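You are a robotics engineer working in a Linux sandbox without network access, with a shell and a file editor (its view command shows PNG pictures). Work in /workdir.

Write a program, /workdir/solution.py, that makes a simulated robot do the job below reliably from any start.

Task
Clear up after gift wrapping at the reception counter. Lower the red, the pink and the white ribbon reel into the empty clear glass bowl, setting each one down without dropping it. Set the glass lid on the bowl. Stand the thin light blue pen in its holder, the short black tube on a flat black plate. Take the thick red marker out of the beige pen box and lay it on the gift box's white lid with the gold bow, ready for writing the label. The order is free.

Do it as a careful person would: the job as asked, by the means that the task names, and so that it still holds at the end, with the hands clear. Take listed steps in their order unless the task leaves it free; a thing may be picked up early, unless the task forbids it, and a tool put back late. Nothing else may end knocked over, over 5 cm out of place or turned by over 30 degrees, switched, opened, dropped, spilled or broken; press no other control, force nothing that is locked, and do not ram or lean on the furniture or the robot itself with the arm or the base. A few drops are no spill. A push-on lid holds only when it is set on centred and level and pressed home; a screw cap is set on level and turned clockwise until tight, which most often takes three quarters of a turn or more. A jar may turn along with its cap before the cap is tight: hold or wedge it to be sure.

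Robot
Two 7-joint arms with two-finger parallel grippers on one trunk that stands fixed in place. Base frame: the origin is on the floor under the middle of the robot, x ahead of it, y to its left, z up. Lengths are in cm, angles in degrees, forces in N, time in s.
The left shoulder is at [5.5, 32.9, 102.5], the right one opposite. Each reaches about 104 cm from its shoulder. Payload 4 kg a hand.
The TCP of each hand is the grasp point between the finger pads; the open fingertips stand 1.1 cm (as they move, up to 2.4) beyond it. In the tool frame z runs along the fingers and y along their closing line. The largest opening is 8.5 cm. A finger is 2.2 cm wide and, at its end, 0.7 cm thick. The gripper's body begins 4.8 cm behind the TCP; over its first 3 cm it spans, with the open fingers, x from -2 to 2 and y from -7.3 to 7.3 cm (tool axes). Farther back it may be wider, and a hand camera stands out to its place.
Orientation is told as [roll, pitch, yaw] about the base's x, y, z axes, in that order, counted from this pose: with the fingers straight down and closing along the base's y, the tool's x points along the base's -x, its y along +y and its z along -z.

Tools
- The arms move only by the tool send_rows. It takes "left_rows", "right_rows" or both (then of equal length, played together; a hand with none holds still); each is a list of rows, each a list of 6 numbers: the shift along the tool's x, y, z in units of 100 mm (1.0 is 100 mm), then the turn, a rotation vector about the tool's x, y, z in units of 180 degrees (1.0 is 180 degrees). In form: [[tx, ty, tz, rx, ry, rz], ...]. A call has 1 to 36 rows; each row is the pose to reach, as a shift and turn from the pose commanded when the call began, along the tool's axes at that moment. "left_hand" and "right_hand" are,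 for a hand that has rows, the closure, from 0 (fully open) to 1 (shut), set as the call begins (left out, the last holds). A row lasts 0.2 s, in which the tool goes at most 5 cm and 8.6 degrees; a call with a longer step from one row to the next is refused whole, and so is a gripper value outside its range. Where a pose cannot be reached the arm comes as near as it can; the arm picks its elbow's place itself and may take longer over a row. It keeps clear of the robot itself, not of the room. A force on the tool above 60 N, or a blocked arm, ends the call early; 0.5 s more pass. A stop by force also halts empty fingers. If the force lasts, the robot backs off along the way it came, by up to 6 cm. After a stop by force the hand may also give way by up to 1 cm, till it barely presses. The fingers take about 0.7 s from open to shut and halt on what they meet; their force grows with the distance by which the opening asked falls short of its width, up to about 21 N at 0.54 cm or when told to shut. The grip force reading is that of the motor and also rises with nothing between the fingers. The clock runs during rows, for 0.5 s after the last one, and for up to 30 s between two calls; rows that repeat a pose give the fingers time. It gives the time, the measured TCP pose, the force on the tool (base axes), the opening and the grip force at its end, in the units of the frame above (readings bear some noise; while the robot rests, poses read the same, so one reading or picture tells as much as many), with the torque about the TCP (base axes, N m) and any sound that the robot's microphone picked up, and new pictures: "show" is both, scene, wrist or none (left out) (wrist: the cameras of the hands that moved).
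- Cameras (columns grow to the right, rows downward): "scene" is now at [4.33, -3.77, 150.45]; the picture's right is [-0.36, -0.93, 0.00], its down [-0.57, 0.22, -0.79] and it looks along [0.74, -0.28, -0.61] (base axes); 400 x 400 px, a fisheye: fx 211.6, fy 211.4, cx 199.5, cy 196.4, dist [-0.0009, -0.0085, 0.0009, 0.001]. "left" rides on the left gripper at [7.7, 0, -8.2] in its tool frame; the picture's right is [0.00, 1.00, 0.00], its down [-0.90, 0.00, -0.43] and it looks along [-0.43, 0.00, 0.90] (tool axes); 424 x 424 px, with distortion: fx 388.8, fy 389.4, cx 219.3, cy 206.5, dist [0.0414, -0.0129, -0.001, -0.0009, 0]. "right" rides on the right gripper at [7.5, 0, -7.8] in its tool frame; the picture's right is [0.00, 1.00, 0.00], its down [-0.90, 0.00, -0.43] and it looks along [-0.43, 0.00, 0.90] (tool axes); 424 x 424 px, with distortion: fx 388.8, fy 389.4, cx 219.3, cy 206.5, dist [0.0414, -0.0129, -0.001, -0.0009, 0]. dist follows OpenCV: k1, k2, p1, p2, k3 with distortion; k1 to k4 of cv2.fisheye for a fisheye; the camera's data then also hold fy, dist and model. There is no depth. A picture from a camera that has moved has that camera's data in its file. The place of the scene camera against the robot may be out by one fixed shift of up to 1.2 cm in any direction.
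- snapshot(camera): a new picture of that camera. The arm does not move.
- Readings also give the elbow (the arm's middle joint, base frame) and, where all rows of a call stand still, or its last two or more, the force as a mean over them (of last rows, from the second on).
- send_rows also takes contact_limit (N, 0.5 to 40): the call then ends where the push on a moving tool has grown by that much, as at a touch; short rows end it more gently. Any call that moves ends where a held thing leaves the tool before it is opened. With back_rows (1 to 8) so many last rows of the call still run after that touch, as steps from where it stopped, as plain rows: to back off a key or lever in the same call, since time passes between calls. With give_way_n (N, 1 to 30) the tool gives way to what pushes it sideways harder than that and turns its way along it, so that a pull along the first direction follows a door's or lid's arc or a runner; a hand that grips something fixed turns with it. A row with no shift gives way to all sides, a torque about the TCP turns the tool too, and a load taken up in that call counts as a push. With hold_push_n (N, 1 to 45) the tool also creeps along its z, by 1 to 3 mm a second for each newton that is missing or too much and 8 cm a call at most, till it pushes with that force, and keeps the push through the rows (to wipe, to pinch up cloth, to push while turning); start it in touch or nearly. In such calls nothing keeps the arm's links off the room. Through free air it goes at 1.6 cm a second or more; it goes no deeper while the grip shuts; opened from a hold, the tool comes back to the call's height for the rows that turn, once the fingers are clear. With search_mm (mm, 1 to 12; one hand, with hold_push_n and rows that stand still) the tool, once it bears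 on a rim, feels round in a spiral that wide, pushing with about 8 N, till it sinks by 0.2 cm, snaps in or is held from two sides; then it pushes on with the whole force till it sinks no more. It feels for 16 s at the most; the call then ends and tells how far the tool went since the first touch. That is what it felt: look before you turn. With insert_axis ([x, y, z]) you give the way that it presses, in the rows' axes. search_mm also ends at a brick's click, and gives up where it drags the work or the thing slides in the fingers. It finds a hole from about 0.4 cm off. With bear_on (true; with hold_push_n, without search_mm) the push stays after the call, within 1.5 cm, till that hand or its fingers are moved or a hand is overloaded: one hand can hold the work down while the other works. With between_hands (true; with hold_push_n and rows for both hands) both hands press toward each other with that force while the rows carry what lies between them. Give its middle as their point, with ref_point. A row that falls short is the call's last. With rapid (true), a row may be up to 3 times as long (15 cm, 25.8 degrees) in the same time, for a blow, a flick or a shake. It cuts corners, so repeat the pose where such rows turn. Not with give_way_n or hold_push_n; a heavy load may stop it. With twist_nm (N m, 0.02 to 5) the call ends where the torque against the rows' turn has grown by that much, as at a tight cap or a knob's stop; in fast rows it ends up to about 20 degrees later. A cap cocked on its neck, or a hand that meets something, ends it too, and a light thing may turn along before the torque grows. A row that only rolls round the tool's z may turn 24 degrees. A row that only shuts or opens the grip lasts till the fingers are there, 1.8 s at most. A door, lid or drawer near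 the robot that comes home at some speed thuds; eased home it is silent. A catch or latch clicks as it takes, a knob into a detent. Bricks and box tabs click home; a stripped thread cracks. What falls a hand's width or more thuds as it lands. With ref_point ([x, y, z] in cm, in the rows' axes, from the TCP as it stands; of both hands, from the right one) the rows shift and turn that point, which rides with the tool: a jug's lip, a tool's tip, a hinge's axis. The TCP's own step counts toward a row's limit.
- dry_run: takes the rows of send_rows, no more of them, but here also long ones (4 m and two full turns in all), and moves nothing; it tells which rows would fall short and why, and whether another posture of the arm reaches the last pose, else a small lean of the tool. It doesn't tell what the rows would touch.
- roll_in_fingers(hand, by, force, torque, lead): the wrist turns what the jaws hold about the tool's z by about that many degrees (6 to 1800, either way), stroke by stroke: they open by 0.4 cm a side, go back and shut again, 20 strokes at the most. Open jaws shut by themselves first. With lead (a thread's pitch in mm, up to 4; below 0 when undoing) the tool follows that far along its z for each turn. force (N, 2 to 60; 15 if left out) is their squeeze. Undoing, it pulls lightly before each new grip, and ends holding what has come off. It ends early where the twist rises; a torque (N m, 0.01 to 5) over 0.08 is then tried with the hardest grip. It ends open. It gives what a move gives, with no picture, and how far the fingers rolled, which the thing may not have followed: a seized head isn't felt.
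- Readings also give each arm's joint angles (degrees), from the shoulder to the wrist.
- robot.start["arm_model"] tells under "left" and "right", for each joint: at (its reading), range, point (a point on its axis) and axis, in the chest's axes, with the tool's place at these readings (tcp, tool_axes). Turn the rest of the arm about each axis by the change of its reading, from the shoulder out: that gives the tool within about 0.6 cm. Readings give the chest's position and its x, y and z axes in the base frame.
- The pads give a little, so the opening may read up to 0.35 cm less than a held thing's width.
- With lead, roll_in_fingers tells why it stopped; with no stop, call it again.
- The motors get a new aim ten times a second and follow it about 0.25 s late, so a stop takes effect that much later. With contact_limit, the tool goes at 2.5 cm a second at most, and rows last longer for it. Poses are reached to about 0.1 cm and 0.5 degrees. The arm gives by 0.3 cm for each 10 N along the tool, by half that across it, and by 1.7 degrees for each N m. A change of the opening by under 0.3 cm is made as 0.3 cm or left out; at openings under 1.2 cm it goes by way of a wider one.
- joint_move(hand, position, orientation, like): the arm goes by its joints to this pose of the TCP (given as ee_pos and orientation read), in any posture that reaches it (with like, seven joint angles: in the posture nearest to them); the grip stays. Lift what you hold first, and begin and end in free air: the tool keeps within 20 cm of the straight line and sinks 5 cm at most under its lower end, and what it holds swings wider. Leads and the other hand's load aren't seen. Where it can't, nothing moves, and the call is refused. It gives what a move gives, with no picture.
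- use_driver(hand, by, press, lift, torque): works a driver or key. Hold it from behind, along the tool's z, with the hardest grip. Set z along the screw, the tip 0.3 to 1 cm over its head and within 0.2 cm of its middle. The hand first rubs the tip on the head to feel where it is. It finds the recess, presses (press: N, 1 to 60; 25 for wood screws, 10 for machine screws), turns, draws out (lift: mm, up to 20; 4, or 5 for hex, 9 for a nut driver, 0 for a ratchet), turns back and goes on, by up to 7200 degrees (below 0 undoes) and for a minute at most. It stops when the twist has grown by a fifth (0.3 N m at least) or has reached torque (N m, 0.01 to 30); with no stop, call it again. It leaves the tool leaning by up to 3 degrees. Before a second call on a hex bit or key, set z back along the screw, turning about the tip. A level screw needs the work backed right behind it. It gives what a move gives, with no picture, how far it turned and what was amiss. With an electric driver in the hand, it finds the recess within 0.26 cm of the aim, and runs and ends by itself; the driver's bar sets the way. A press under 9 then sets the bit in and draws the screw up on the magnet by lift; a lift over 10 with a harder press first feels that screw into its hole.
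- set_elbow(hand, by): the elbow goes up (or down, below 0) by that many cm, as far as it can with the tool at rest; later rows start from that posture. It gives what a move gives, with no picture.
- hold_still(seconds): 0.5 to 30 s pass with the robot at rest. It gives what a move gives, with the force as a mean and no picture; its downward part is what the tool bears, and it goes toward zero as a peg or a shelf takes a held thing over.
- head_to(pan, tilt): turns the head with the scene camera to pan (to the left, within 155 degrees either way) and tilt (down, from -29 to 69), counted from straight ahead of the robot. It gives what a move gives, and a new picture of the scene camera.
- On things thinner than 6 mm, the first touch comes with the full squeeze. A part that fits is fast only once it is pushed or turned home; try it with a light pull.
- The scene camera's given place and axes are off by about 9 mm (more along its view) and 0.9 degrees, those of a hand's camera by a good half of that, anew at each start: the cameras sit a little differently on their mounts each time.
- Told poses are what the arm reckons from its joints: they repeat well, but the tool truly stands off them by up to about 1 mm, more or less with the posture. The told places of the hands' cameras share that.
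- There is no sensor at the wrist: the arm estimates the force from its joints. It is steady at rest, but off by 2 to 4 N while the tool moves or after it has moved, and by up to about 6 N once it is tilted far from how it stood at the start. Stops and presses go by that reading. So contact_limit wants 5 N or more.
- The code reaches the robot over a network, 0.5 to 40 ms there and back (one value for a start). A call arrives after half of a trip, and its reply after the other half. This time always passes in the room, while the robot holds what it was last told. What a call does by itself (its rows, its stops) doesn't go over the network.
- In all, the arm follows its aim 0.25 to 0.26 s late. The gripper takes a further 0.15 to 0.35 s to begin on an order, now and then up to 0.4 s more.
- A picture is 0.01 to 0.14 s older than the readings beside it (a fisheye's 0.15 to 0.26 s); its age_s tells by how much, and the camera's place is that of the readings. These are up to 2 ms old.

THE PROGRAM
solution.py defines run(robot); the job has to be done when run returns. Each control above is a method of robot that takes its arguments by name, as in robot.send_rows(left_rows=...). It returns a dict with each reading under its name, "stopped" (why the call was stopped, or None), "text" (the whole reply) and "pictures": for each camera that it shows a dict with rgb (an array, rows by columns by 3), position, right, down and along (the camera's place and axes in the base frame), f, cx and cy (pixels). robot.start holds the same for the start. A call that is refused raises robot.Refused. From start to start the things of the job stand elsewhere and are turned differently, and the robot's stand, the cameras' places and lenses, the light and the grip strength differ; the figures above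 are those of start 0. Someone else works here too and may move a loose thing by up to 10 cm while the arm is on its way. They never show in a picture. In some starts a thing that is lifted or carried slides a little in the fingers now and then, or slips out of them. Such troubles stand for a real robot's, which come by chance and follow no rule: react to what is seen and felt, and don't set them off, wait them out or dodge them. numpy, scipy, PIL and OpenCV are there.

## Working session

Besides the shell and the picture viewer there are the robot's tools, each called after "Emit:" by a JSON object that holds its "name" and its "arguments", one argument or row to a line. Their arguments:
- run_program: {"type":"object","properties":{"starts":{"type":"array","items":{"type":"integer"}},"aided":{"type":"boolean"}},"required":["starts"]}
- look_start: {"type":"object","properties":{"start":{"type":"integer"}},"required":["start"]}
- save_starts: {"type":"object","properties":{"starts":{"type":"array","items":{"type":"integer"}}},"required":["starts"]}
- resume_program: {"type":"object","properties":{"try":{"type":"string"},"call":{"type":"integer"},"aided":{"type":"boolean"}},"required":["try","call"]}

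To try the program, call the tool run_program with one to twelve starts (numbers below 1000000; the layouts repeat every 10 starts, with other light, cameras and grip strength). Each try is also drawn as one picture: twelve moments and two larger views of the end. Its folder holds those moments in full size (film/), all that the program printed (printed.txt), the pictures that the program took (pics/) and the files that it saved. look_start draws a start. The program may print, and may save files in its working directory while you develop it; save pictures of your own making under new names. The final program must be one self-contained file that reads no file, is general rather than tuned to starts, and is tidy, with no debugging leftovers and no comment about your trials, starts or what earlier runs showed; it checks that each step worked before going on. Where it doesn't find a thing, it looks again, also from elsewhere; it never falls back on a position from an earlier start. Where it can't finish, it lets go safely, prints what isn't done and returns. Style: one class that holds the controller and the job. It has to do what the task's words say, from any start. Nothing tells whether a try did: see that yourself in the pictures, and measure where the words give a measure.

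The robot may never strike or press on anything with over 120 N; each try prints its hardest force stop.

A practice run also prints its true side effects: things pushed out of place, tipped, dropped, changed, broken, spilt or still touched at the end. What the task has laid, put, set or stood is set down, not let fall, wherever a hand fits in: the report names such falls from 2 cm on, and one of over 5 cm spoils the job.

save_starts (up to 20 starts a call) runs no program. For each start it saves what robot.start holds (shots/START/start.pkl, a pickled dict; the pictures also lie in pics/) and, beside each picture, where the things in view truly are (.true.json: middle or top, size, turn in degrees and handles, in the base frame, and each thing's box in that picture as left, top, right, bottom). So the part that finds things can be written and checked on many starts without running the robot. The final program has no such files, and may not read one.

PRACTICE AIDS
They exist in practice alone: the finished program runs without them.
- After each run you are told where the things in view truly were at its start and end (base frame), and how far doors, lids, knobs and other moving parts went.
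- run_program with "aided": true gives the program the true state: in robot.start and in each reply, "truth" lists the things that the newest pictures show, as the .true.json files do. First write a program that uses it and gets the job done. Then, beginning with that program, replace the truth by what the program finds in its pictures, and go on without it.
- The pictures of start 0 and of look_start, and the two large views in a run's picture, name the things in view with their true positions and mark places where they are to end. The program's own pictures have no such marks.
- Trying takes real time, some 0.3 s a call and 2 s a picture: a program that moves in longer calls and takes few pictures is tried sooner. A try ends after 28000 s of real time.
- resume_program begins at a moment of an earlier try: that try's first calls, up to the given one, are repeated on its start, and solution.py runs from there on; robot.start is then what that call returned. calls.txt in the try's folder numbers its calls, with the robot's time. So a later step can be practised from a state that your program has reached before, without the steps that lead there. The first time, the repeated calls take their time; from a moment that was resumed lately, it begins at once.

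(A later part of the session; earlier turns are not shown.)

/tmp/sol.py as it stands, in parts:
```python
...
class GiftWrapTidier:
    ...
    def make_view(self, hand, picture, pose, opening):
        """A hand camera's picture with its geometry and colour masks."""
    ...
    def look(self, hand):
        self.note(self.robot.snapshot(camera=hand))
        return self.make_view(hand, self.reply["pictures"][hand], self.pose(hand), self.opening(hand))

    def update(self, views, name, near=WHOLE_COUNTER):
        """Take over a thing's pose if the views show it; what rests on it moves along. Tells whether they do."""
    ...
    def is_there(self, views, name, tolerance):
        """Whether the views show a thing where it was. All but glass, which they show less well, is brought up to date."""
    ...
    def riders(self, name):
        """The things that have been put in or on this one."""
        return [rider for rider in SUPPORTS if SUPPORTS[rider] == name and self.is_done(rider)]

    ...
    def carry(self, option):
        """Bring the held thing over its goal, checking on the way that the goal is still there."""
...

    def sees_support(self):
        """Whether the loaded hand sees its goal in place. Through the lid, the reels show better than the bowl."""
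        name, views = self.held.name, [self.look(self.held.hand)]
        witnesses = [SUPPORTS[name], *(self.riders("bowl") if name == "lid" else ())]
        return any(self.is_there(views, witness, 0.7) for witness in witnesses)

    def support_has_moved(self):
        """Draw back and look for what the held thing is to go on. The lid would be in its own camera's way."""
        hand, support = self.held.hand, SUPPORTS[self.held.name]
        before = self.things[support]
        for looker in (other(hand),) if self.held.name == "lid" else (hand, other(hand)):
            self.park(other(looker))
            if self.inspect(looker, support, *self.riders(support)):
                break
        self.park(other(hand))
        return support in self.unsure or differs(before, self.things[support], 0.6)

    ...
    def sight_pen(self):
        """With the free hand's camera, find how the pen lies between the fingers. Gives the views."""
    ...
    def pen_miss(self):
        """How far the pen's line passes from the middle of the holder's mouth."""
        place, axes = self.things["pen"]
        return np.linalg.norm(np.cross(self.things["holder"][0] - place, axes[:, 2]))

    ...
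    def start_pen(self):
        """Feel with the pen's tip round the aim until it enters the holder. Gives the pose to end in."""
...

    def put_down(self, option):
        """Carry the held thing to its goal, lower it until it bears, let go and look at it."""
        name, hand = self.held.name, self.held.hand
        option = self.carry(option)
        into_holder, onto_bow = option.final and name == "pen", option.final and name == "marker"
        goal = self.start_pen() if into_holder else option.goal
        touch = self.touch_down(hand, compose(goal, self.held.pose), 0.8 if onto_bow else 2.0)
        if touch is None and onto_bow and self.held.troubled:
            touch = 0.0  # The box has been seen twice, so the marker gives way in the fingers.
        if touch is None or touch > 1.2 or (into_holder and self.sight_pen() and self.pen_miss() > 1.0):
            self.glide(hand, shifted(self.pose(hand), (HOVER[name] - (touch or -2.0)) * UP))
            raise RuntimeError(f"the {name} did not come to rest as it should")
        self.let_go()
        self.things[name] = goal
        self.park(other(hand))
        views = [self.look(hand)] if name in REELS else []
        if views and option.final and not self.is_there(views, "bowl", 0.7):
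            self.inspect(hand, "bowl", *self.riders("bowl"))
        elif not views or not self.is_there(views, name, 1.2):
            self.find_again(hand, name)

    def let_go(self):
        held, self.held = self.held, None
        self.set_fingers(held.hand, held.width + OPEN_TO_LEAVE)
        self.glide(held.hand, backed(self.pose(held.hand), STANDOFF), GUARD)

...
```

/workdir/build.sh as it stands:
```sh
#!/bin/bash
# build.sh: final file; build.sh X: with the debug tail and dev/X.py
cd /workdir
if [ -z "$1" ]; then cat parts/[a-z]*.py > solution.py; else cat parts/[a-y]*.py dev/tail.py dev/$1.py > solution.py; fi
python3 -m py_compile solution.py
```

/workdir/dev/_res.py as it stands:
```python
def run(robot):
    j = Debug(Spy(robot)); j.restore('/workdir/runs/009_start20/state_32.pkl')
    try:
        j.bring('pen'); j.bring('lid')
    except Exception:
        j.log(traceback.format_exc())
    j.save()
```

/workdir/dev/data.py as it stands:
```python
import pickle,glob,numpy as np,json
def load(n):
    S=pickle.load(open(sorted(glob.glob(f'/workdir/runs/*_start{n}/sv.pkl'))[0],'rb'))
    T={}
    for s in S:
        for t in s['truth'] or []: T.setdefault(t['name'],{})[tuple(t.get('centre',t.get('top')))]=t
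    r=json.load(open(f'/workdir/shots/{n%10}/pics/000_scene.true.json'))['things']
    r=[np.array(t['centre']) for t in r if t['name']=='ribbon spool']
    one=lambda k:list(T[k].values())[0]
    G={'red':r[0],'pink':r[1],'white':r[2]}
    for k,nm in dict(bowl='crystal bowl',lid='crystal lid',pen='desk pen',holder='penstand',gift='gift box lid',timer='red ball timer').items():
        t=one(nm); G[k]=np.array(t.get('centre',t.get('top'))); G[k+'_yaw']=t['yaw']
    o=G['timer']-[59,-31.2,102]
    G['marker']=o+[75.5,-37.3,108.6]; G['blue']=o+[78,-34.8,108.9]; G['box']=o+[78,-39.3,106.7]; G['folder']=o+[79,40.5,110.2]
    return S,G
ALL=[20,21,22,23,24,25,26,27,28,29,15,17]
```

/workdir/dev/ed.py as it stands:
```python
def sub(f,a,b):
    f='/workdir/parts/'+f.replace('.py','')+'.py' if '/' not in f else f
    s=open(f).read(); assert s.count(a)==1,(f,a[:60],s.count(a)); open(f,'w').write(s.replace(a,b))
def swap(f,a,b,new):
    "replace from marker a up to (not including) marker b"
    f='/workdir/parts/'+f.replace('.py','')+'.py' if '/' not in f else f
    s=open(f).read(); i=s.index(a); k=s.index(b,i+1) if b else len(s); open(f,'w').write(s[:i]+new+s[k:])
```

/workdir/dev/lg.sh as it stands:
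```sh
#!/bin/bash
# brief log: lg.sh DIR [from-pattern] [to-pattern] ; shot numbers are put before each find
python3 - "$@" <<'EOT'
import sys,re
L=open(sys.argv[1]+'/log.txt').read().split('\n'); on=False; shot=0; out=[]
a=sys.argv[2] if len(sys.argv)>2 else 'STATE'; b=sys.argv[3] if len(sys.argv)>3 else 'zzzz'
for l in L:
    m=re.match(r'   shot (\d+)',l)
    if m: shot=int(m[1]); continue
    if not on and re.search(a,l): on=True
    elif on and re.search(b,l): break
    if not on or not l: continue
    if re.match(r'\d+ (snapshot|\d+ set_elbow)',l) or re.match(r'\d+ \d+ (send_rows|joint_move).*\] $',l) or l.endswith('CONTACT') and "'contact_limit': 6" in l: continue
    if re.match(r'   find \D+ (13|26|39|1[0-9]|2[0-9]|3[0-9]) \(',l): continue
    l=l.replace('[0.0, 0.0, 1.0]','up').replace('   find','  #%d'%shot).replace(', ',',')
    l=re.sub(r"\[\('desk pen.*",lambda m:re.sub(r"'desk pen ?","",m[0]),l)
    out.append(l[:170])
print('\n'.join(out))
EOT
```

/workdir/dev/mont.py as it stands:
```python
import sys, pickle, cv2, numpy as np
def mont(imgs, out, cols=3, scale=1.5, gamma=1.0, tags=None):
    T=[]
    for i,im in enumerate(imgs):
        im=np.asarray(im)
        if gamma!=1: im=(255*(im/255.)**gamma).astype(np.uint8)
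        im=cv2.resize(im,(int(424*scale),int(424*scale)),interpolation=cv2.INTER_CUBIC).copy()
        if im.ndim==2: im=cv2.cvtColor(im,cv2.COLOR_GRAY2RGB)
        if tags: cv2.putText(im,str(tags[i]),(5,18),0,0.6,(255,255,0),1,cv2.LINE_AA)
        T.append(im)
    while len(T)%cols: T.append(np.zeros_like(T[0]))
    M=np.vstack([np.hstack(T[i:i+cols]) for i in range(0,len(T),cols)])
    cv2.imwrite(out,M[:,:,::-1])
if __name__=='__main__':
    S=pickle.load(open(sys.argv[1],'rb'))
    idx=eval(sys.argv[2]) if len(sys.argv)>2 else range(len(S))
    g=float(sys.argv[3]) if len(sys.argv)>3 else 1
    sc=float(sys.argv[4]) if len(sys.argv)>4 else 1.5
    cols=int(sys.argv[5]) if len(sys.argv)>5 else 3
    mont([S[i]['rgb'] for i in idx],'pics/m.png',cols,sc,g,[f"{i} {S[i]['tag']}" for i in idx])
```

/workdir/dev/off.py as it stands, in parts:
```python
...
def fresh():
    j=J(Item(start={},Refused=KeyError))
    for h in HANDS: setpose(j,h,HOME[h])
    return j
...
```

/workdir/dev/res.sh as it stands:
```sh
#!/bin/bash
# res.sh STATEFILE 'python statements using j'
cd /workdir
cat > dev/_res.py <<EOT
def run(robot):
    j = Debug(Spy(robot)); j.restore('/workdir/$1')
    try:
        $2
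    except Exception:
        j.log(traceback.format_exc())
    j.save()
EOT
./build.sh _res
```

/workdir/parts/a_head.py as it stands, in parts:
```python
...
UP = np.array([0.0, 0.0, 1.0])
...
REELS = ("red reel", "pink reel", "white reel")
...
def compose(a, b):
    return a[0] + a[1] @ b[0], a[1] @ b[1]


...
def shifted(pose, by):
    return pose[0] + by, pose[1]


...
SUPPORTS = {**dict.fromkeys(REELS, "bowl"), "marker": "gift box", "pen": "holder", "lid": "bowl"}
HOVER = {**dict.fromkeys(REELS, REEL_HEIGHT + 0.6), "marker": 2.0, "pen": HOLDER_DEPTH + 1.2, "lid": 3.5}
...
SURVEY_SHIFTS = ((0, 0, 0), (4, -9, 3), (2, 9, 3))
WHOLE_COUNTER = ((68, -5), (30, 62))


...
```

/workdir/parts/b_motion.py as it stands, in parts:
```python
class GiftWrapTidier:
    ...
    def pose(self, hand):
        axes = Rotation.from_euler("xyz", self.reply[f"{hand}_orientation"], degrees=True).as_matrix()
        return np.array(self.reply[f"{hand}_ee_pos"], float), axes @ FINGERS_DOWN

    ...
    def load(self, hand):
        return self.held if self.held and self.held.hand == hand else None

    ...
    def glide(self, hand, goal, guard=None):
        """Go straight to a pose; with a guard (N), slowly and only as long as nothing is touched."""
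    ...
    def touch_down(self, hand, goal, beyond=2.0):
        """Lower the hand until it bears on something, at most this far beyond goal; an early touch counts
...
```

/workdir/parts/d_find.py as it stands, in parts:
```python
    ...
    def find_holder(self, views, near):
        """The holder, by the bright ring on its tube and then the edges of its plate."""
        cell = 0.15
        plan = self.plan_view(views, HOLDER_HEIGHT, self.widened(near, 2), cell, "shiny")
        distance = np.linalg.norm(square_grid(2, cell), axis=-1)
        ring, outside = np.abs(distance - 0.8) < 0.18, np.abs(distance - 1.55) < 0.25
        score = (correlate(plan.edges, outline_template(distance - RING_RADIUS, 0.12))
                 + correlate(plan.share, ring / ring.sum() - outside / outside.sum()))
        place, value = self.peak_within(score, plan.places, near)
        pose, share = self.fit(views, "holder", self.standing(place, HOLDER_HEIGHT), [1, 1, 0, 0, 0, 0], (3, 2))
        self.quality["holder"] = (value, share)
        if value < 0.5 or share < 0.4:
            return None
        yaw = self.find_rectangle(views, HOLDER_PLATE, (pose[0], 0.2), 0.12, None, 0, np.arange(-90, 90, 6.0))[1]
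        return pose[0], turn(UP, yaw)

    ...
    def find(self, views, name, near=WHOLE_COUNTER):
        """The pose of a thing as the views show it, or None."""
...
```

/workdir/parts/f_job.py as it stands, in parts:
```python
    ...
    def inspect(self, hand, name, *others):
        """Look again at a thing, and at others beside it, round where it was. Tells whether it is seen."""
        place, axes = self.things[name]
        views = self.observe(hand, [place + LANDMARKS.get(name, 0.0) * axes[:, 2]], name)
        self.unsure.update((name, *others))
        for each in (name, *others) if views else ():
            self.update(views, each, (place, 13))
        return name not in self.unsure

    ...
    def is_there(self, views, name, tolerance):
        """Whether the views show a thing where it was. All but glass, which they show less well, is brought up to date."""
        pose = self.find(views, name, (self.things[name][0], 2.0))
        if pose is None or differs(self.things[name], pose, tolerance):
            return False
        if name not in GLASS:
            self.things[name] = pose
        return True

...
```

Emit:
{"name": "run_program", "arguments": {
  "starts": [61,63,65,69],
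  "aided": true
}}

```text
start 61: the program ran to its end; ended at 650 s after 249 calls; force stops 0; side effects: none; picture: runs/016_start61/film.png
truly, at the start (base frame, cm): ribbon spool middle [53.6, -12.5, 101.3], turned -133.0 degrees; crystal bowl middle [70.9, -11.1, 103.8], turned 169.0 degrees; ribbon spool middle [56.0, -22.0, 101.3], turned -90.0 degrees; ribbon spool middle [56.4, 10.9, 101.3], turned -21.0 degrees; crystal lid middle [73.0, 9.0, 105.0], turned -90.0 degrees; desk pen middle [58.0, -4.8, 100.5], turned 0.0 degrees; penstand top [71.0, -26.5, 101.2], turned -90.0 degrees; gift box lid middle [63.5, -46.4, 105.7], turned -85.0 degrees; appointment folder middle [79.0, 40.5, 110.2], turned -16.0 degrees; style book middle [81.0, 45.7, 105.5], turned -18.0 degrees; style book middle [81.0, 46.1, 103.3], turned -23.0 degrees; style book middle [81.0, 46.5, 101.1], turned -28.0 degrees; ball timer top middle [59.0, -31.2, 105.8], turned to 0.0 degrees (shut 0.0, open 330.0); red ball timer middle [59.0, -31.2, 102.0], turned -90.0 degrees
truly, at the end (base frame, cm): ribbon spool middle [74.6, -12.0, 101.8], turned -150.0 degrees; crystal bowl middle [71.2, -10.7, 103.8], turned 167.0 degrees; ribbon spool middle [74.1, -6.5, 101.8], turned 40.0 degrees; ribbon spool middle [70.0, -10.6, 101.8], turned -36.0 degrees; crystal lid middle [71.3, -10.6, 112.5], turned -100.0 degrees; desk pen middle [71.2, -27.4, 109.9], turned -167.0 degrees; penstand top [71.0, -26.5, 101.2], turned -90.0 degrees; marker pen middle [63.5, -46.2, 108.9], turned 60.0 degrees; gift box lid middle [63.4, -46.5, 105.7], turned -84.0 degrees; ball timer top middle [59.0, -31.2, 105.8], turned to 0.0 degrees (shut 0.0, open 330.0); red ball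 timer middle [59.0, -31.2, 102.0], turned -90.0 degrees; chocolate gift box middle [63.4, -46.4, 102.5], turned -85.0 degrees; magazine middle [78.0, 40.5, 109.0], turned -15.0 degrees; marker pen middle [78.0, -34.8, 108.9], turned -90.0 degrees; appointment folder middle [79.0, 40.5, 110.2], turned -16.0 degrees; magazine middle [79.0, 42.5, 108.3], turned -24.0 degrees
truly, parts that move: ball timer top turns from 0 (shut) to 330 (open) degrees: 0 at the start, 0 to 0 on the way, 0 at the end
pink reel: the right hand met something on its way
pen: the holder is not under the pen
All done.

start 63: the program ran to its end; ended at 679 s after 276 calls; force stops 0; side effects: none; picture: runs/016_start63/film.png
truly, at the start (base frame, cm): ribbon spool middle [59.5, -13.0, 101.3], turned -90.0 degrees; crystal bowl middle [72.0, -11.6, 103.8], turned -90.0 degrees; ribbon spool middle [61.0, -22.0, 101.3], turned -90.0 degrees; ribbon spool middle [58.5, -3.9, 101.3], turned -14.0 degrees; crystal lid middle [80.3, 10.2, 105.0], turned 167.0 degrees; desk pen middle [63.0, -4.8, 100.5], turned 0.0 degrees; penstand top [76.0, -26.5, 101.2], turned -90.0 degrees; marker pen middle [80.5, -37.3, 108.6], turned -90.0 degrees; gift box lid middle [68.5, -46.4, 105.7], turned -85.0 degrees; appointment folder middle [84.0, 40.5, 110.2], turned -16.0 degrees; magazine middle [84.0, 42.5, 108.3], turned -24.0 degrees; style book middle [86.0, 45.7, 105.5], turned -18.0 degrees; magazine middle [86.0, 46.5, 106.9], turned -24.0 degrees; style book middle [86.0, 46.1, 103.3], turned -23.0 degrees; style book middle [86.0, 46.5, 101.1], turned -28.0 degrees; ball timer top middle [64.0, -31.2, 105.8], turned to 0.0 degrees (shut 0.0, open 330.0)
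truly, at the end (base frame, cm): ribbon spool middle [76.0, -12.9, 101.8], turned -172.0 degrees; crystal bowl middle [71.9, -11.6, 103.8], turned -90.0 degrees; ribbon spool middle [73.6, -6.8, 101.8], turned 10.0 degrees; ribbon spool middle [70.1, -11.6, 101.8], turned -13.0 degrees; crystal lid middle [71.8, -11.6, 112.5], turned 152.0 degrees; desk pen middle [76.0, -26.3, 110.0], turned -148.0 degrees; penstand top [76.0, -26.5, 101.2], turned -90.0 degrees; marker pen middle [68.4, -46.3, 108.9], turned 45.0 degrees; gift box lid middle [68.5, -46.4, 105.7], turned -85.0 degrees; ball timer top middle [64.0, -31.2, 105.8], turned to 0.0 degrees (shut 0.0, open 330.0); red ball timer middle [64.0, -31.2, 102.0], turned -90.0 degrees; chocolate gift box middle [68.5, -46.4, 102.5], turned -85.0 degrees
truly, parts that move: ball timer top turns from 0 (shut) to 330 (open) degrees: 0 at the start, 0 to 0 on the way, 0 at the end
red reel: the right hand met something on its way
pink reel: the pink reel did not come to rest as it should
white reel: the right hand met something on its way
marker: the marker did not come to rest as it should
pen: the holder is not under the pen
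All done.

start 65: the program ran to its end; ended at 1138 s after 476 calls; force stops 0; side effects: marker on the floor; picture: runs/016_start65/film.png
truly, at the start (base frame, cm): ribbon spool middle [53.4, -9.0, 101.3], turned -172.0 degrees; crystal bowl middle [67.0, -11.6, 103.8], turned -90.0 degrees; ribbon spool middle [68.5, -24.5, 101.3], turned -1.0 degrees; ribbon spool middle [73.8, 21.5, 101.3], turned 67.0 degrees; crystal lid middle [73.0, 9.0, 105.0], turned -90.0 degrees; desk pen middle [58.0, -4.8, 100.5], turned 0.0 degrees; penstand top [75.7, -27.0, 101.2], turned 18.0 degrees; gift box lid middle [63.5, -46.4, 105.7], turned -85.0 degrees; ball timer top middle [59.0, -31.2, 105.8], turned to 0.0 degrees (shut 0.0, open 330.0); red ball timer middle [59.0, -31.2, 102.0], turned -90.0 degrees; magazine middle [78.0, 40.5, 109.0], turned -15.0 degrees; appointment folder middle [79.0, 40.5, 110.2], turned -16.0 degrees; magazine middle [79.0, 42.5, 108.3], turned -24.0 degrees; magazine middle [80.0, 44.5, 107.6], turned -15.0 degrees
truly, at the end (base frame, cm): ribbon spool middle [70.6, -11.4, 101.8], turned -171.0 degrees; crystal bowl middle [67.0, -11.6, 103.8], turned -90.0 degrees; ribbon spool middle [65.7, -11.6, 101.8], turned -51.0 degrees; ribbon spool middle [68.6, -16.2, 101.8], turned -47.0 degrees; crystal lid middle [67.0, -11.5, 112.5], turned -100.0 degrees; desk pen middle [75.9, -27.7, 109.9], turned -148.0 degrees; penstand top [75.8, -26.9, 101.2], turned 18.0 degrees; marker pen middle [12.5, -43.1, 0.9], turned 51.0 degrees; gift box lid middle [63.7, -46.2, 105.7], turned -86.0 degrees; ball timer top middle [59.0, -31.2, 105.8], turned to 0.0 degrees (shut 0.0, open 330.0); red ball timer middle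 [59.0, -31.2, 102.0], turned -90.0 degrees; chocolate gift box middle [63.6, -46.3, 102.5], turned -86.0 degrees; magazine middle [78.0, 40.5, 109.0], turned -15.0 degrees; appointment folder middle [79.0, 40.5, 110.2], turned -16.0 degrees; marker pen middle [78.0, -34.8, 108.9], turned -90.0 degrees; magazine middle [79.0, 42.5, 108.3], turned -24.0 degrees
truly, parts that move: ball timer top turns from 0 (shut) to 330 (open) degrees: 0 at the start, 0 to 0 on the way, 0 at the end
white reel: the white reel did not come to rest as it should
marker: the marker is nowhere to be seen
pen: the holder is not under the pen
marker: the marker is nowhere to be seen
marker: the marker is nowhere to be seen
Not done: marker

start 69: the program ran to its end; ended at 831 s after 345 calls; force stops 0; side effects: none; picture: runs/016_start69/film.png
truly, at the start (base frame, cm): ribbon spool middle [53.1, -9.1, 101.3], turned 111.0 degrees; crystal bowl middle [70.6, -10.7, 103.8], turned -93.0 degrees; ribbon spool middle [56.9, -20.0, 101.3], turned 45.0 degrees; ribbon spool middle [76.8, 22.7, 101.3], turned -153.0 degrees; crystal lid middle [73.0, 9.0, 105.0], turned -90.0 degrees; desk pen middle [58.0, -4.8, 100.5], turned 0.0 degrees; penstand top [71.0, -26.5, 101.2], turned -90.0 degrees; gift box lid middle [63.5, -46.4, 105.7], turned -85.0 degrees; ball timer top middle [59.0, -31.2, 105.8], turned to 0.0 degrees (shut 0.0, open 330.0); red ball timer middle [59.0, -31.2, 102.0], turned -90.0 degrees; magazine middle [78.0, 40.5, 109.0], turned -15.0 degrees; appointment folder middle [79.0, 40.5, 110.2], turned -16.0 degrees; magazine middle [79.0, 42.5, 108.3], turned -24.0 degrees; magazine middle [80.0, 44.5, 107.6], turned -15.0 degrees
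truly, at the end (base frame, cm): ribbon spool middle [74.2, -11.9, 101.8], turned 96.0 degrees; crystal bowl middle [70.6, -10.7, 103.8], turned -93.0 degrees; ribbon spool middle [73.6, -6.6, 101.8], turned 156.0 degrees; ribbon spool middle [69.4, -10.7, 101.8], turned -173.0 degrees; crystal lid middle [70.6, -10.7, 112.5], turned -100.0 degrees; desk pen middle [71.5, -27.3, 109.9], turned -163.0 degrees; penstand top [71.0, -26.5, 101.2], turned -90.0 degrees; marker pen middle [63.3, -46.4, 108.9], turned 45.0 degrees; gift box lid middle [63.3, -46.4, 105.7], turned -85.0 degrees; ball timer top middle [59.0, -31.2, 105.8], turned to 0.0 degrees (shut 0.0, open 330.0); red ball timer middle [59.0, -31.2, 102.0], turned -90.0 degrees; chocolate gift box middle [63.4, -46.4, 102.5], turned -85.0 degrees; magazine middle [78.0, 40.5, 109.0], turned -15.0 degrees; appointment folder middle [79.0, 40.5, 110.2], turned -16.0 degrees; marker pen middle [78.0, -34.8, 108.9], turned -90.0 degrees; magazine middle [79.0, 42.5, 108.3], turned -24.0 degrees
truly, parts that move: ball timer top turns from 0 (shut) to 330 (open) degrees: 0 at the start, 0 to 0 on the way, 0 at the end
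marker: no grasp takes the marker to its place
pen: the holder is not under the pen
marker: no grasp takes the marker to its place
marker: the marker did not come to rest as it should
All done.
```

```bash
cd /workdir && dev/lg.sh runs/016_start65 "PLAN marker" "PLAN pen" | grep -v "elbow" | cut -c1-170 | head -20; echo ---69; dev/lg.sh runs/016_start69 "PLAN marker" | grep -v "elbow\|sight\|pen 2\|reel 2" | cut -c1-170 | head -50; echo ---63; dev/lg.sh runs/016_start63 "PLAN red" "PLAN pen" | grep -v "elbow" | cut -c1-190
```

```text
PLAN marker right final (az19 t53 s-1) -> (az-60 t40 s-180) [63.5,-46.3,108.9] e 0.77 0.84 1s
  #27 marker 1 ([75.49,-37.27,108.47],up) [1.0,5.5]
   grip 1.8
SHIFT gift box [-2.8,-5.4,0.0] late
   touch 0.87
   EXTRA [('heard','thud,thud')]
  #29 marker 2 None [1.0,0.0]
  #42 marker 13 None [16.0,2.0]
  #49 marker 20 None [25.0,0.0]
  #62 marker 33 None [38.0,0.0]
MISHAP marker LookupError: the marker is nowhere to be seen ['put_down','find_again','search']
STATE 201
---69
PLAN marker right final (az15 t60 s-0) -> (az-30 t30 s-180) [63.6,-46.4,109.0] e 0.70 0.75 1s
  #30 marker 1 ([75.5,-37.24,108.57],up) [1.0,5.5]
   grip 1.79
SHIFT gift box [3.6,-1.9,0.0] late
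   touch 0.35
  #32 marker 2 ([76.6,-50.9,101.04],[0.99,0.16,0.0]) [4.0,18.47]
MISHAP marker LookupError: no grasp takes the marker to its place ['plan','plan']
STATE 134
PLAN pen left final (az-90 t20 s-180) -> (az-15 t70 s-0) [71.1,-26.5,110.0] e 1.21 1.37 1s
  #33 pen 1 ([58.12,-5.01,100.64],[0.0,1.0,0.0]) [1.0,10.5]
   touch -0.39
   grip 1.01
SHIFT holder [3.0,0.0,0.0] late
  #35 holder 2 None [0.19,0.25]
MISHAP pen RuntimeError: the holder is not under the pen ['put_down','start_pen','aim_pen']
  #37 holder 2 ([71.07,-26.38,104.94],up) [0.53,0.61]
  #39 holder 2 ([71.02,-26.49,104.94],up) [0.87,0.82]
   touch None
   touch -0.21
  #45 bowl 2 ([70.6,-10.69,100.14],up) [0.35]
STATE 198
PLAN lid right final (az10 t40 s0) -> (az0 t40 s0) [70.6,-10.7,107.6] e 1.30 1.47 1s
  #46 lid 1 ([73.01,8.99,100.14],up) [0.43]
   grip 3.04
SHIFT bowl [-3.6,0.6,0.0] before
  #47 bowl 1 None [0.18]
  #47 red reel 1 None [0.5]
  #47 pink reel 1 None [0.5]
  #47 white reel 1 None [0.5]
  #49 bowl 2 ([70.66,-10.63,100.14],up) [0.36]
  #50 bowl 1 ([70.66,-10.64,100.14],up) [0.28]
   touch 0.02
  #52 lid 2 ([70.61,-10.62,107.64],up) [0.25,0.33]
STATE 232
STATE 232
STATE 232
STATE 232
MISHAP marker LookupError: no grasp takes the marker to its place ['plan','plan']
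STATE 264
STATE 264
STATE 269
STATE 269
STATE 269
STATE 269
PLAN marker right final (az9 t20 s-0) -> (az-45 t20 s-0) [63.6,-46.3,109.0] e 0.06 0.07 2s
  #83 marker 1 ([80.76,-50.18,101.04],[-0.99,-0.16,0.0]) [1.0,10.5]
   touch -0.49
   grip 1.76
  #84 gift box 1 ([63.44,-46.4,105.44],up) [-0.84]
   touch None
---63
PLAN red reel right final (az0 t25 s0) -> (az-15 t25 s0) [75.7,-12.8,101.8] e 1.23 0.59 7s
  #13 red reel 1 ([59.53,-12.98,101.34],up) [1.0]
37 100 send_rows {'right_rows': 10,'contact_limit': 14.0} [58.73,-13.2,104.61] F [-1.1,0.8,1.6] op 5.88 j [8.0,22.0,-27.0,87.0,29.0,54.0,-45.0] stopped in row 10 (right h
MISHAP red reel RuntimeError: the right hand met something on its way ['pick_up','glide']
PLAN red reel right final (az70 t25 s-0) -> (az-15 t25 s0) [75.7,-12.8,101.8] e 1.11 0.59 4s
  #27 red reel 1 ([59.09,-15.85,101.34],up) [1.0]
   grip 3.48
  #28 bowl 1 ([71.98,-11.54,100.04],up) [0.48]
   touch 0.01
  #29 bowl 1 ([71.96,-11.52,100.04],up) [0.5]
  #29 red reel 1 ([75.72,-12.83,101.84],up) [1.0]
STATE 85
PLAN pink reel right final (az-25 t35 s-0) -> (az60 t35 s0) [75.0,-7.5,101.8] e 1.23 0.57 3s
  #30 pink reel 1 ([61.03,-21.98,101.34],up) [1.0]
   grip 3.53
SHIFT bowl [-3.4,-3.8,0.0] late
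   touch 1.33
MISHAP pink reel RuntimeError: the pink reel did not come to rest as it should ['put_down']
  #32 bowl 2 ([72.1,-11.54,100.04],up) [0.39]
  #32 red reel 2 ([76.15,-12.87,101.84],up) [1.09]
  #33 bowl 1 ([72.02,-11.6,100.04],up) [0.45]
   touch 0.04
  #34 bowl 1 ([72.05,-11.61,100.04],up) [0.42]
  #34 pink reel 1 ([73.76,-6.85,101.84],up) [0.97]
STATE 111
PLAN white reel right final (az0 t15 s0) -> (az0 t15 s0) [70.9,-11.5,101.8] e 1.24 0.40 2s
  #35 white reel 1 ([58.53,-3.88,101.34],up) [0.94]
   grip 3.48
SHIFT bowl [-4.5,0.2,0.0] late
123 300 send_rows {'right_rows': 18,'contact_limit': 14.0} [65.45,-11.35,110.16] F [-1.4,0.4,-1.0] op 3.43 j [35.0,36.0,30.0,50.0,-14.0,82.0,-13.0] stopped in row 14 (rig
MISHAP white reel RuntimeError: the right hand met something on its way ['put_down','carry','carry','glide']
  #37 bowl 2 ([71.99,-11.58,100.04],up) [0.35]
  #37 red reel 2 ([76.06,-12.89,101.84],up) [1.06]
  #37 pink reel 2 ([73.67,-6.8,101.84],up) [1.09]
  #38 bowl 1 ([71.96,-11.54,100.04],up) [0.38]
   touch 0.41
  #39 bowl 1 ([71.92,-11.52,100.04],up) [0.35]
  #39 white reel 1 ([70.16,-11.57,101.84],up) [0.83]
STATE 137
PLAN marker right final (az20 t55 s-0) -> (az45 t35 s-180) [68.6,-46.4,108.9] e 0.68 0.74 0s
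  #40 marker 1 ([80.5,-37.23,108.5],up) [1.0,5.5]
   grip 1.8
SHIFT gift box [-3.2,5.8,0.0] late
   touch None
MISHAP marker RuntimeError: the marker did not come to rest as it should ['put_down']
  #42 gift box 2 ([68.54,-46.36,105.34],up) [0.85]
  #43 gift box 1 ([68.5,-46.36,105.34],up) [-0.72]
   touch -0.31
  #45 marker 2 ([68.45,-46.35,108.95],[-0.71,0.71,0.01]) [8.0,33.0]
STATE 167
```

```bash
cd /workdir/dev && cat > t20.py <<'EOF'
from off import *
for f in sorted(glob.glob('/workdir/runs/01[46]*/sv.pkl')):
    S=pickle.load(open(f,'rb')); out=[f.split('/')[-2][-2:]]
    def at(idx):
        j=fresh(); j.calibrated=True; p=S[idx[-1]]; j.mount=p['mount']; j.counter=p['counter']; j.things=dict(p['things'])
        return j,[j.make_view(S[i]['cam'],S[i],S[i]['pose'],S[i]['opening']) for i in idx]
    idx=[i for i,p in enumerate(S) if p['held'] and p['held']['name']=='pen' and p['things']['pen'][0][2]<111.5 and p['cam']!=p['held']['hand']][-2:]
    if idx:
        j,V=at(idx); r=j.find(V,'holder',(j.things['holder'][0],2.0)); out+=['holder',np.round(j.quality['holder'],2),r and np.round(np.linalg.norm(r[0]-j.things['holder'][0]),2)]
    idx=[i for i,p in enumerate(S) if not p['held'] and p['things'].get('lid') and p['things']['lid'][0][2]>105][:2]
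    j,V=at(idx); out.append('| under lid')
    for n in REELS:
        r=j.find(V,n,(j.things[n][0],2.0)); out+=[round(j.quality[n],2),r and np.round(np.linalg.norm(r[0]-j.things[n][0]),1)]
    print(*out)
EOF
OMP_NUM_THREADS=1 python3 t20.py
python3 - <<'EOF'
from ed import *
swap('f_job','    def put_down(self','        self.let_go()\n        self.things[name] = goal','''    def rests_well(self, touch, final):
        """Whether the held thing may be let go. What it rests on may have been moved at the last moment;
        for a second attempt that has just been found afresh. The marker gives way before a touch is felt."""
        name, second_attempt = self.held.name, self.held.troubled
        if (touch is None and not (final and name == "marker")) or (touch or 0.0) > 1.2:
            return False
        if final and name == "pen":
            views = self.sight_pen()
            return self.pen_miss() < 1.0 and (second_attempt or self.is_there(views, "holder", 1.0))
        return not final or name in REELS or second_attempt or self.sees_support()

    def put_down(self, option):
        """Carry the held thing to its goal, lower it until it bears, let go and look at it."""
        name, hand = self.held.name, self.held.hand
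        option = self.carry(option)
        goal = self.start_pen() if option.final and name == "pen" else option.goal
        tool = compose(goal, self.held.pose)
        touch = self.touch_down(hand, tool, 0.8 if option.final and name == "marker" else 2.0)
        if not self.rests_well(touch, option.final):
            self.glide(hand, shifted(self.pose(hand), (tool[0][2] + HOVER[name] - self.pose(hand)[0][2]) * UP))
            raise RuntimeError(f"the {name} did not come to rest as it should")
''')
EOF
cd .. && grep -n "STATE\|PLAN" runs/016_start63/log.txt | tail -8
```

```text
40 holder [0.68 0.68] 0.02 | under lid 0.64 0.0 0.95 0.0 0.81 0.0
42 holder [0.58 0.7 ] 0.11 | under lid 0.68 0.0 1.06 0.0 0.84 0.0
43 holder [0.52 0.6 ] 0.12 | under lid 0.71 0.1 1.0 0.0 1.03 0.0
44 holder [0.78 0.78] 0.01 | under lid 0.81 0.1 0.91 0.0 0.88 0.0
46 holder [0.53 0.6 ] 0.07 | under lid 0.72 0.0 1.07 0.0 0.81 0.1
47 holder [0.77 0.7 ] 0.13 | under lid 0.92 0.1 1.03 0.1 0.68 0.1
48 holder [0.95 0.82] 0.24 | under lid 0.82 0.1 1.04 0.3 1.02 0.1
49 holder [0.48 0.55] None | under lid 0.68 0.0 1.1 0.0 0.93 0.0
61 holder [0.49 0.6 ] None | under lid 0.63 0.1 1.06 0.0 1.0 0.0
63 holder [0.53 0.62] 0.03 | under lid 0.66 0.0 1.0 0.1 0.94 0.0
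65 holder [0.7 0.6] 0.22 | under lid 0.63 0.2 1.02 0.2 0.84 0.2
69 holder [0.5  0.55] 0.05 | under lid 0.63 0.1 0.93 0.1 0.98 0.1
196:STATE 111
197:PLAN white reel right final (az0 t15 s0) -> (az0 t15 s0) [70.9, -11.5, 101.8] e 1.24 0.40 2s
241:STATE 137
242:PLAN marker right final (az20 t55 s-0) -> (az45 t35 s-180) [68.6, -46.4, 108.9] e 0.68 0.74 0s
288:STATE 167
289:PLAN pen left final (az-90 t20 s180) -> (az-60 t70 s-0) [76.1, -26.5, 110.0] e 0.77 0.86 1s
396:STATE 232
397:PLAN lid right final (az15 t50 s0) -> (az0 t50 s0) [72.0, -11.6, 107.5] e 1.30 1.47 1s
```

```bash
cd /workdir/dev && python3 - <<'EOF'
from ed import *
sub('d_find','if value < 0.5 or share < 0.4:','if value < (0.5 if np.max(near[1]) > CLOSE_BY else 0.35) or share < 0.4:')
sub('f_job','pose = self.find(views, name, (self.things[name][0], 2.0))','pose = self.find(views, name, (self.things[name][0], CLOSE_BY))')
sub('f_job','self.update(views, each, (place, 13))','self.update(views, each, (place, ROUND_ABOUT))')
sub('a_head','''WHOLE_COUNTER = ((68, -5), (30, 62))
''','''# Where a thing is looked for: the middle and half sides of an area, or how far from its last place.
WHOLE_COUNTER, CLOSE_BY, ROUND_ABOUT = ((68, -5), (30, 62)), 2.0, 13.0
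''')
EOF
cd .. && dev/res.sh runs/016_start63/state_137.pkl "j.bring('marker'); j.bring('lid')"
```

```text
(no output)
```

Emit:
{"name": "resume_program", "arguments": {
  "try": "016_start63",
  "call": 137,
  "aided": true
}}

```text
start 63: the program ran to its end; ended at 437 s after 42 calls; force stops 0; side effects: none; picture: runs/017_start63/film.png
truly, at the start (base frame, cm): ribbon spool middle [59.5, -13.0, 101.3], turned -90.0 degrees; crystal bowl middle [72.0, -11.6, 103.8], turned -90.0 degrees; ribbon spool middle [61.0, -22.0, 101.3], turned -90.0 degrees; ribbon spool middle [58.5, -3.9, 101.3], turned -14.0 degrees; crystal lid middle [80.3, 10.2, 105.0], turned 167.0 degrees; desk pen middle [63.0, -4.8, 100.5], turned 0.0 degrees; penstand top [76.0, -26.5, 101.2], turned -90.0 degrees; marker pen middle [80.5, -37.3, 108.6], turned -90.0 degrees; gift box lid middle [68.5, -46.4, 105.7], turned -85.0 degrees; appointment folder middle [84.0, 40.5, 110.2], turned -16.0 degrees; magazine middle [84.0, 42.5, 108.3], turned -24.0 degrees; style book middle [86.0, 45.7, 105.5], turned -18.0 degrees; magazine middle [86.0, 46.5, 106.9], turned -24.0 degrees; style book middle [86.0, 46.1, 103.3], turned -23.0 degrees; style book middle [86.0, 46.5, 101.1], turned -28.0 degrees; ball timer top middle [64.0, -31.2, 105.8], turned to 0.0 degrees (shut 0.0, open 330.0)
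truly, at the end (base frame, cm): ribbon spool middle [76.0, -12.9, 101.8], turned -172.0 degrees; crystal bowl middle [71.9, -11.6, 103.8], turned -90.0 degrees; ribbon spool middle [73.6, -6.8, 101.8], turned 10.0 degrees; ribbon spool middle [70.1, -11.6, 101.8], turned -13.0 degrees; crystal lid middle [71.8, -11.6, 112.5], turned 152.0 degrees; desk pen middle [63.0, -4.8, 100.5], turned 0.0 degrees; penstand top [76.0, -26.5, 101.2], turned -90.0 degrees; marker pen middle [67.9, -46.0, 108.9], turned 139.0 degrees; gift box lid middle [68.5, -46.4, 105.7], turned -85.0 degrees; ball timer top middle [64.0, -31.2, 105.8], turned to 0.0 degrees (shut 0.0, open 330.0); red ball timer middle [64.0, -31.2, 102.0], turned -90.0 degrees; marker pen middle [83.0, -34.8, 108.9], turned -90.0 degrees; desk pen stand middle [76.0, -26.5, 102.4], turned -90.0 degrees; long emery board middle [87.6, -38.8, 113.7], turned -90.0 degrees; pen box middle [83.0, -39.3, 106.7], turned -90.0 degrees; long emery board middle [87.0, -43.3, 110.7], turned -90.0 degrees
truly, parts that move: ball timer top turns from 0 (shut) to 330 (open) degrees: 0 at the start, 0 to 0 on the way, 0 at the end
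```

```bash
cd /workdir && dev/lg.sh runs/017_start63 | grep -v elbow | cut -c1-170; python3 - <<'EOF'
import pickle
S=pickle.load(open('runs/017_start63/sv.pkl','rb'))
print([(i,p['tag'],p['held'] and p['held']['name']) for i,p in enumerate(S)])
EOF
```

```text
STATE 0
PLAN marker right final (az20 t55 s-0) -> (az45 t35 s-180) [68.6,-46.4,108.9] e 0.68 0.74 1s
  #0 marker 1 ([80.5,-37.28,108.48],up) [1.0,5.53]
   grip 1.8
  #1 gift box 1 ([68.47,-46.14,105.37],up) [-0.61]
   touch None
  #2 gift box 1 ([68.48,-46.46,105.37],up) [-0.62]
  #4 marker 2 ([67.97,-45.92,108.84],[-0.66,-0.75,0.01]) [7.0,33.0]
STATE 21
PLAN lid right final (az15 t50 s0) -> (az0 t50 s0) [72.0,-11.6,107.5] e 1.30 1.47 1s
  #5 lid 1 ([80.33,10.23,100.04],up) [0.3]
   grip 3.05
  #6 bowl 1 ([71.97,-11.51,100.04],up) [0.24]
   touch 0.02
  #7 bowl 1 ([71.9,-11.53,100.04],up) [0.41]
  #9 lid 2 ([71.9,-11.58,107.54],up) [0.27,0.35]
END real 201s sim 437s calls 42 shots 10
[(0, 3, None), (1, 11, 'marker'), (2, 14, 'marker'), (3, 19, None), (4, 21, None), (5, 24, None), (6, 31, 'lid'), (7, 34, 'lid'), (8, 39, None), (9, 42, None)]
```

```bash
cd /workdir && python3 dev/mont.py runs/017_start63/sv.pkl '[1,2,6,7]' 0.8 1.2 2
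```

```text
(no output)
```

View /workdir/pics/m.png

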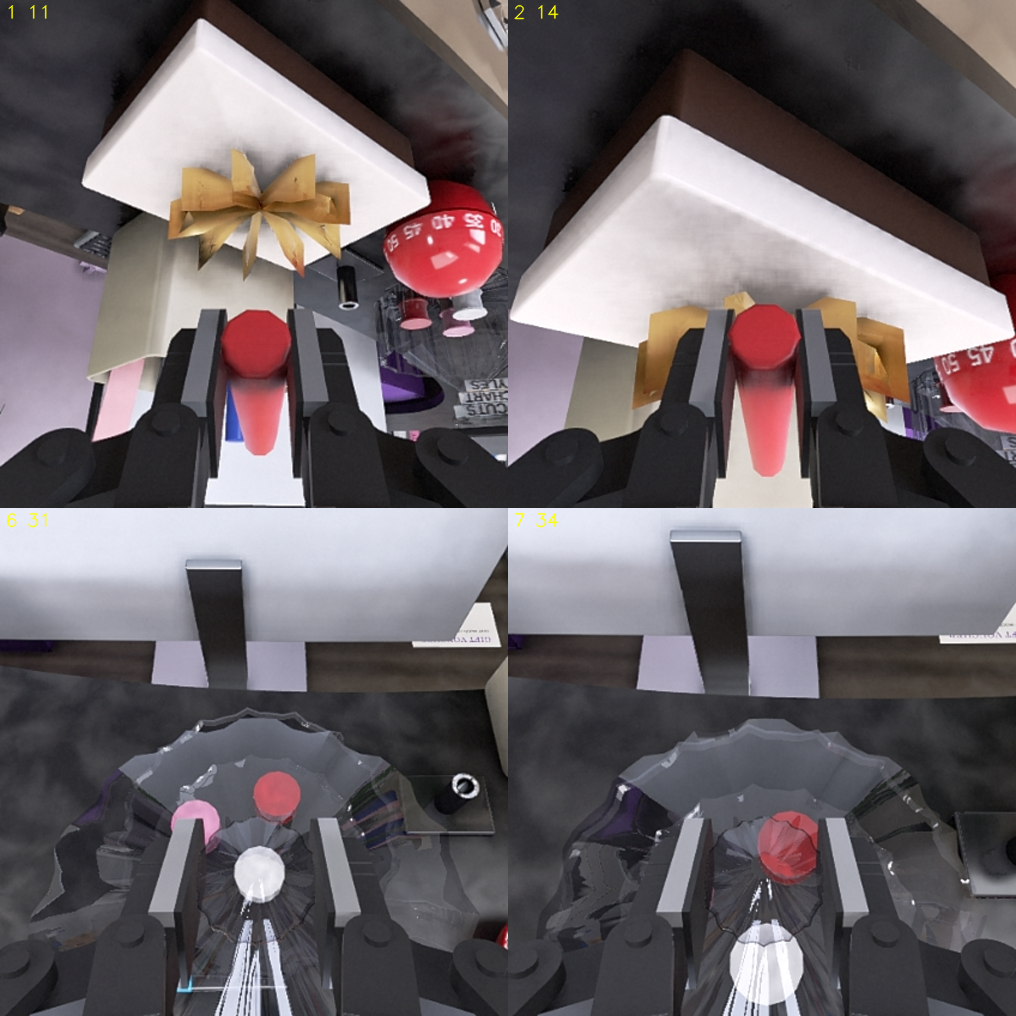

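```bash
cd /workdir/dev && cat > t21.py <<'EOF'
from off import *
for f in sorted(glob.glob('/workdir/runs/01[3467]*/sv.pkl')):
    S=pickle.load(open(f,'rb'))
    for i,p in enumerate(S):
        if p['held'] and p['held']['name']=='lid' and p['held']['hand']==p['cam']:
            j=fresh(); j.calibrated=True; j.mount=p['mount']; j.counter=p['counter']; j.things=dict(p['things']); V=[j.make_view(p['cam'],p,p['pose'],p['opening'])]; out=[]
            for n in (*REELS,'bowl'):
                r=j.find(V,n,(j.things[n][0],2.0)); out+=['%.2f/%s'%(j.quality[n],r and np.round(np.linalg.norm(r[0]-j.things[n][0]),1))]
            print(f.split('/')[-2][-2:],'%.0f'%j.things['lid'][0][2],*out,end=' | ')
EOF
OMP_NUM_THREADS=1 python3 t21.py
python3 - <<'EOF'
from ed import *
swap('f_job','    def sees_support','    def support_has_moved','''    def sees_support(self):
        """Whether the loaded hand sees its goal in place. The lid's rim would pass for the bowl's, so
        under the lid the reels tell where the bowl is."""
        name, views = self.held.name, [self.look(self.held.hand)]
        witnesses = self.riders("bowl") if name == "lid" else []
        return any(self.is_there(views, witness, 0.7) for witness in witnesses or [SUPPORTS[name]])

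''')
sub('f_job','0.8 if option.final and name == "marker" else 2.0','0.55 if option.final and name == "marker" else 2.0')
EOF
```

```text
40 115 0.67/0.1 0.94/0.1 0.50/None 0.32/0.1 | 42 115 0.58/0.0 1.00/0.1 0.69/0.0 0.32/0.0 | 43 114 0.53/0.1 0.74/0.0 1.00/0.0 0.29/0.1 | 44 114 0.56/0.1 0.78/0.1 0.79/0.1 0.18/None | 46 115 0.67/0.0 1.00/0.0 0.72/0.0 0.35/0.1 | 47 115 1.00/0.0 0.93/0.0 0.72/0.1 0.35/0.0 | 48 114 0.64/0.1 0.97/0.2 1.00/0.1 0.34/0.1 | 49 115 0.64/0.0 0.94/0.0 0.88/0.0 0.29/0.1 | 61 117 0.50/None 0.50/None 0.50/None 0.05/None | 61 117 0.83/0.0 0.94/0.1 1.00/0.0 0.16/None | 63 116 0.50/None 0.50/None 0.50/None 0.06/None | 63 116 0.64/0.1 0.50/None 0.97/0.1 0.23/None | 65 117 0.50/None 0.50/None 0.50/None 0.07/None | 65 117 0.69/0.2 1.00/0.2 0.76/0.2 0.28/0.2 | 69 117 0.50/None 0.50/None 0.50/None 0.18/None | 69 117 0.64/0.0 0.86/0.0 1.00/0.0 0.28/0.0 | 63 116 0.61/0.1 0.50/None 1.00/0.0 0.24/0.1 | 63 108 0.69/0.7 0.50/None 0.97/0.1 0.41/0.1 | 
```

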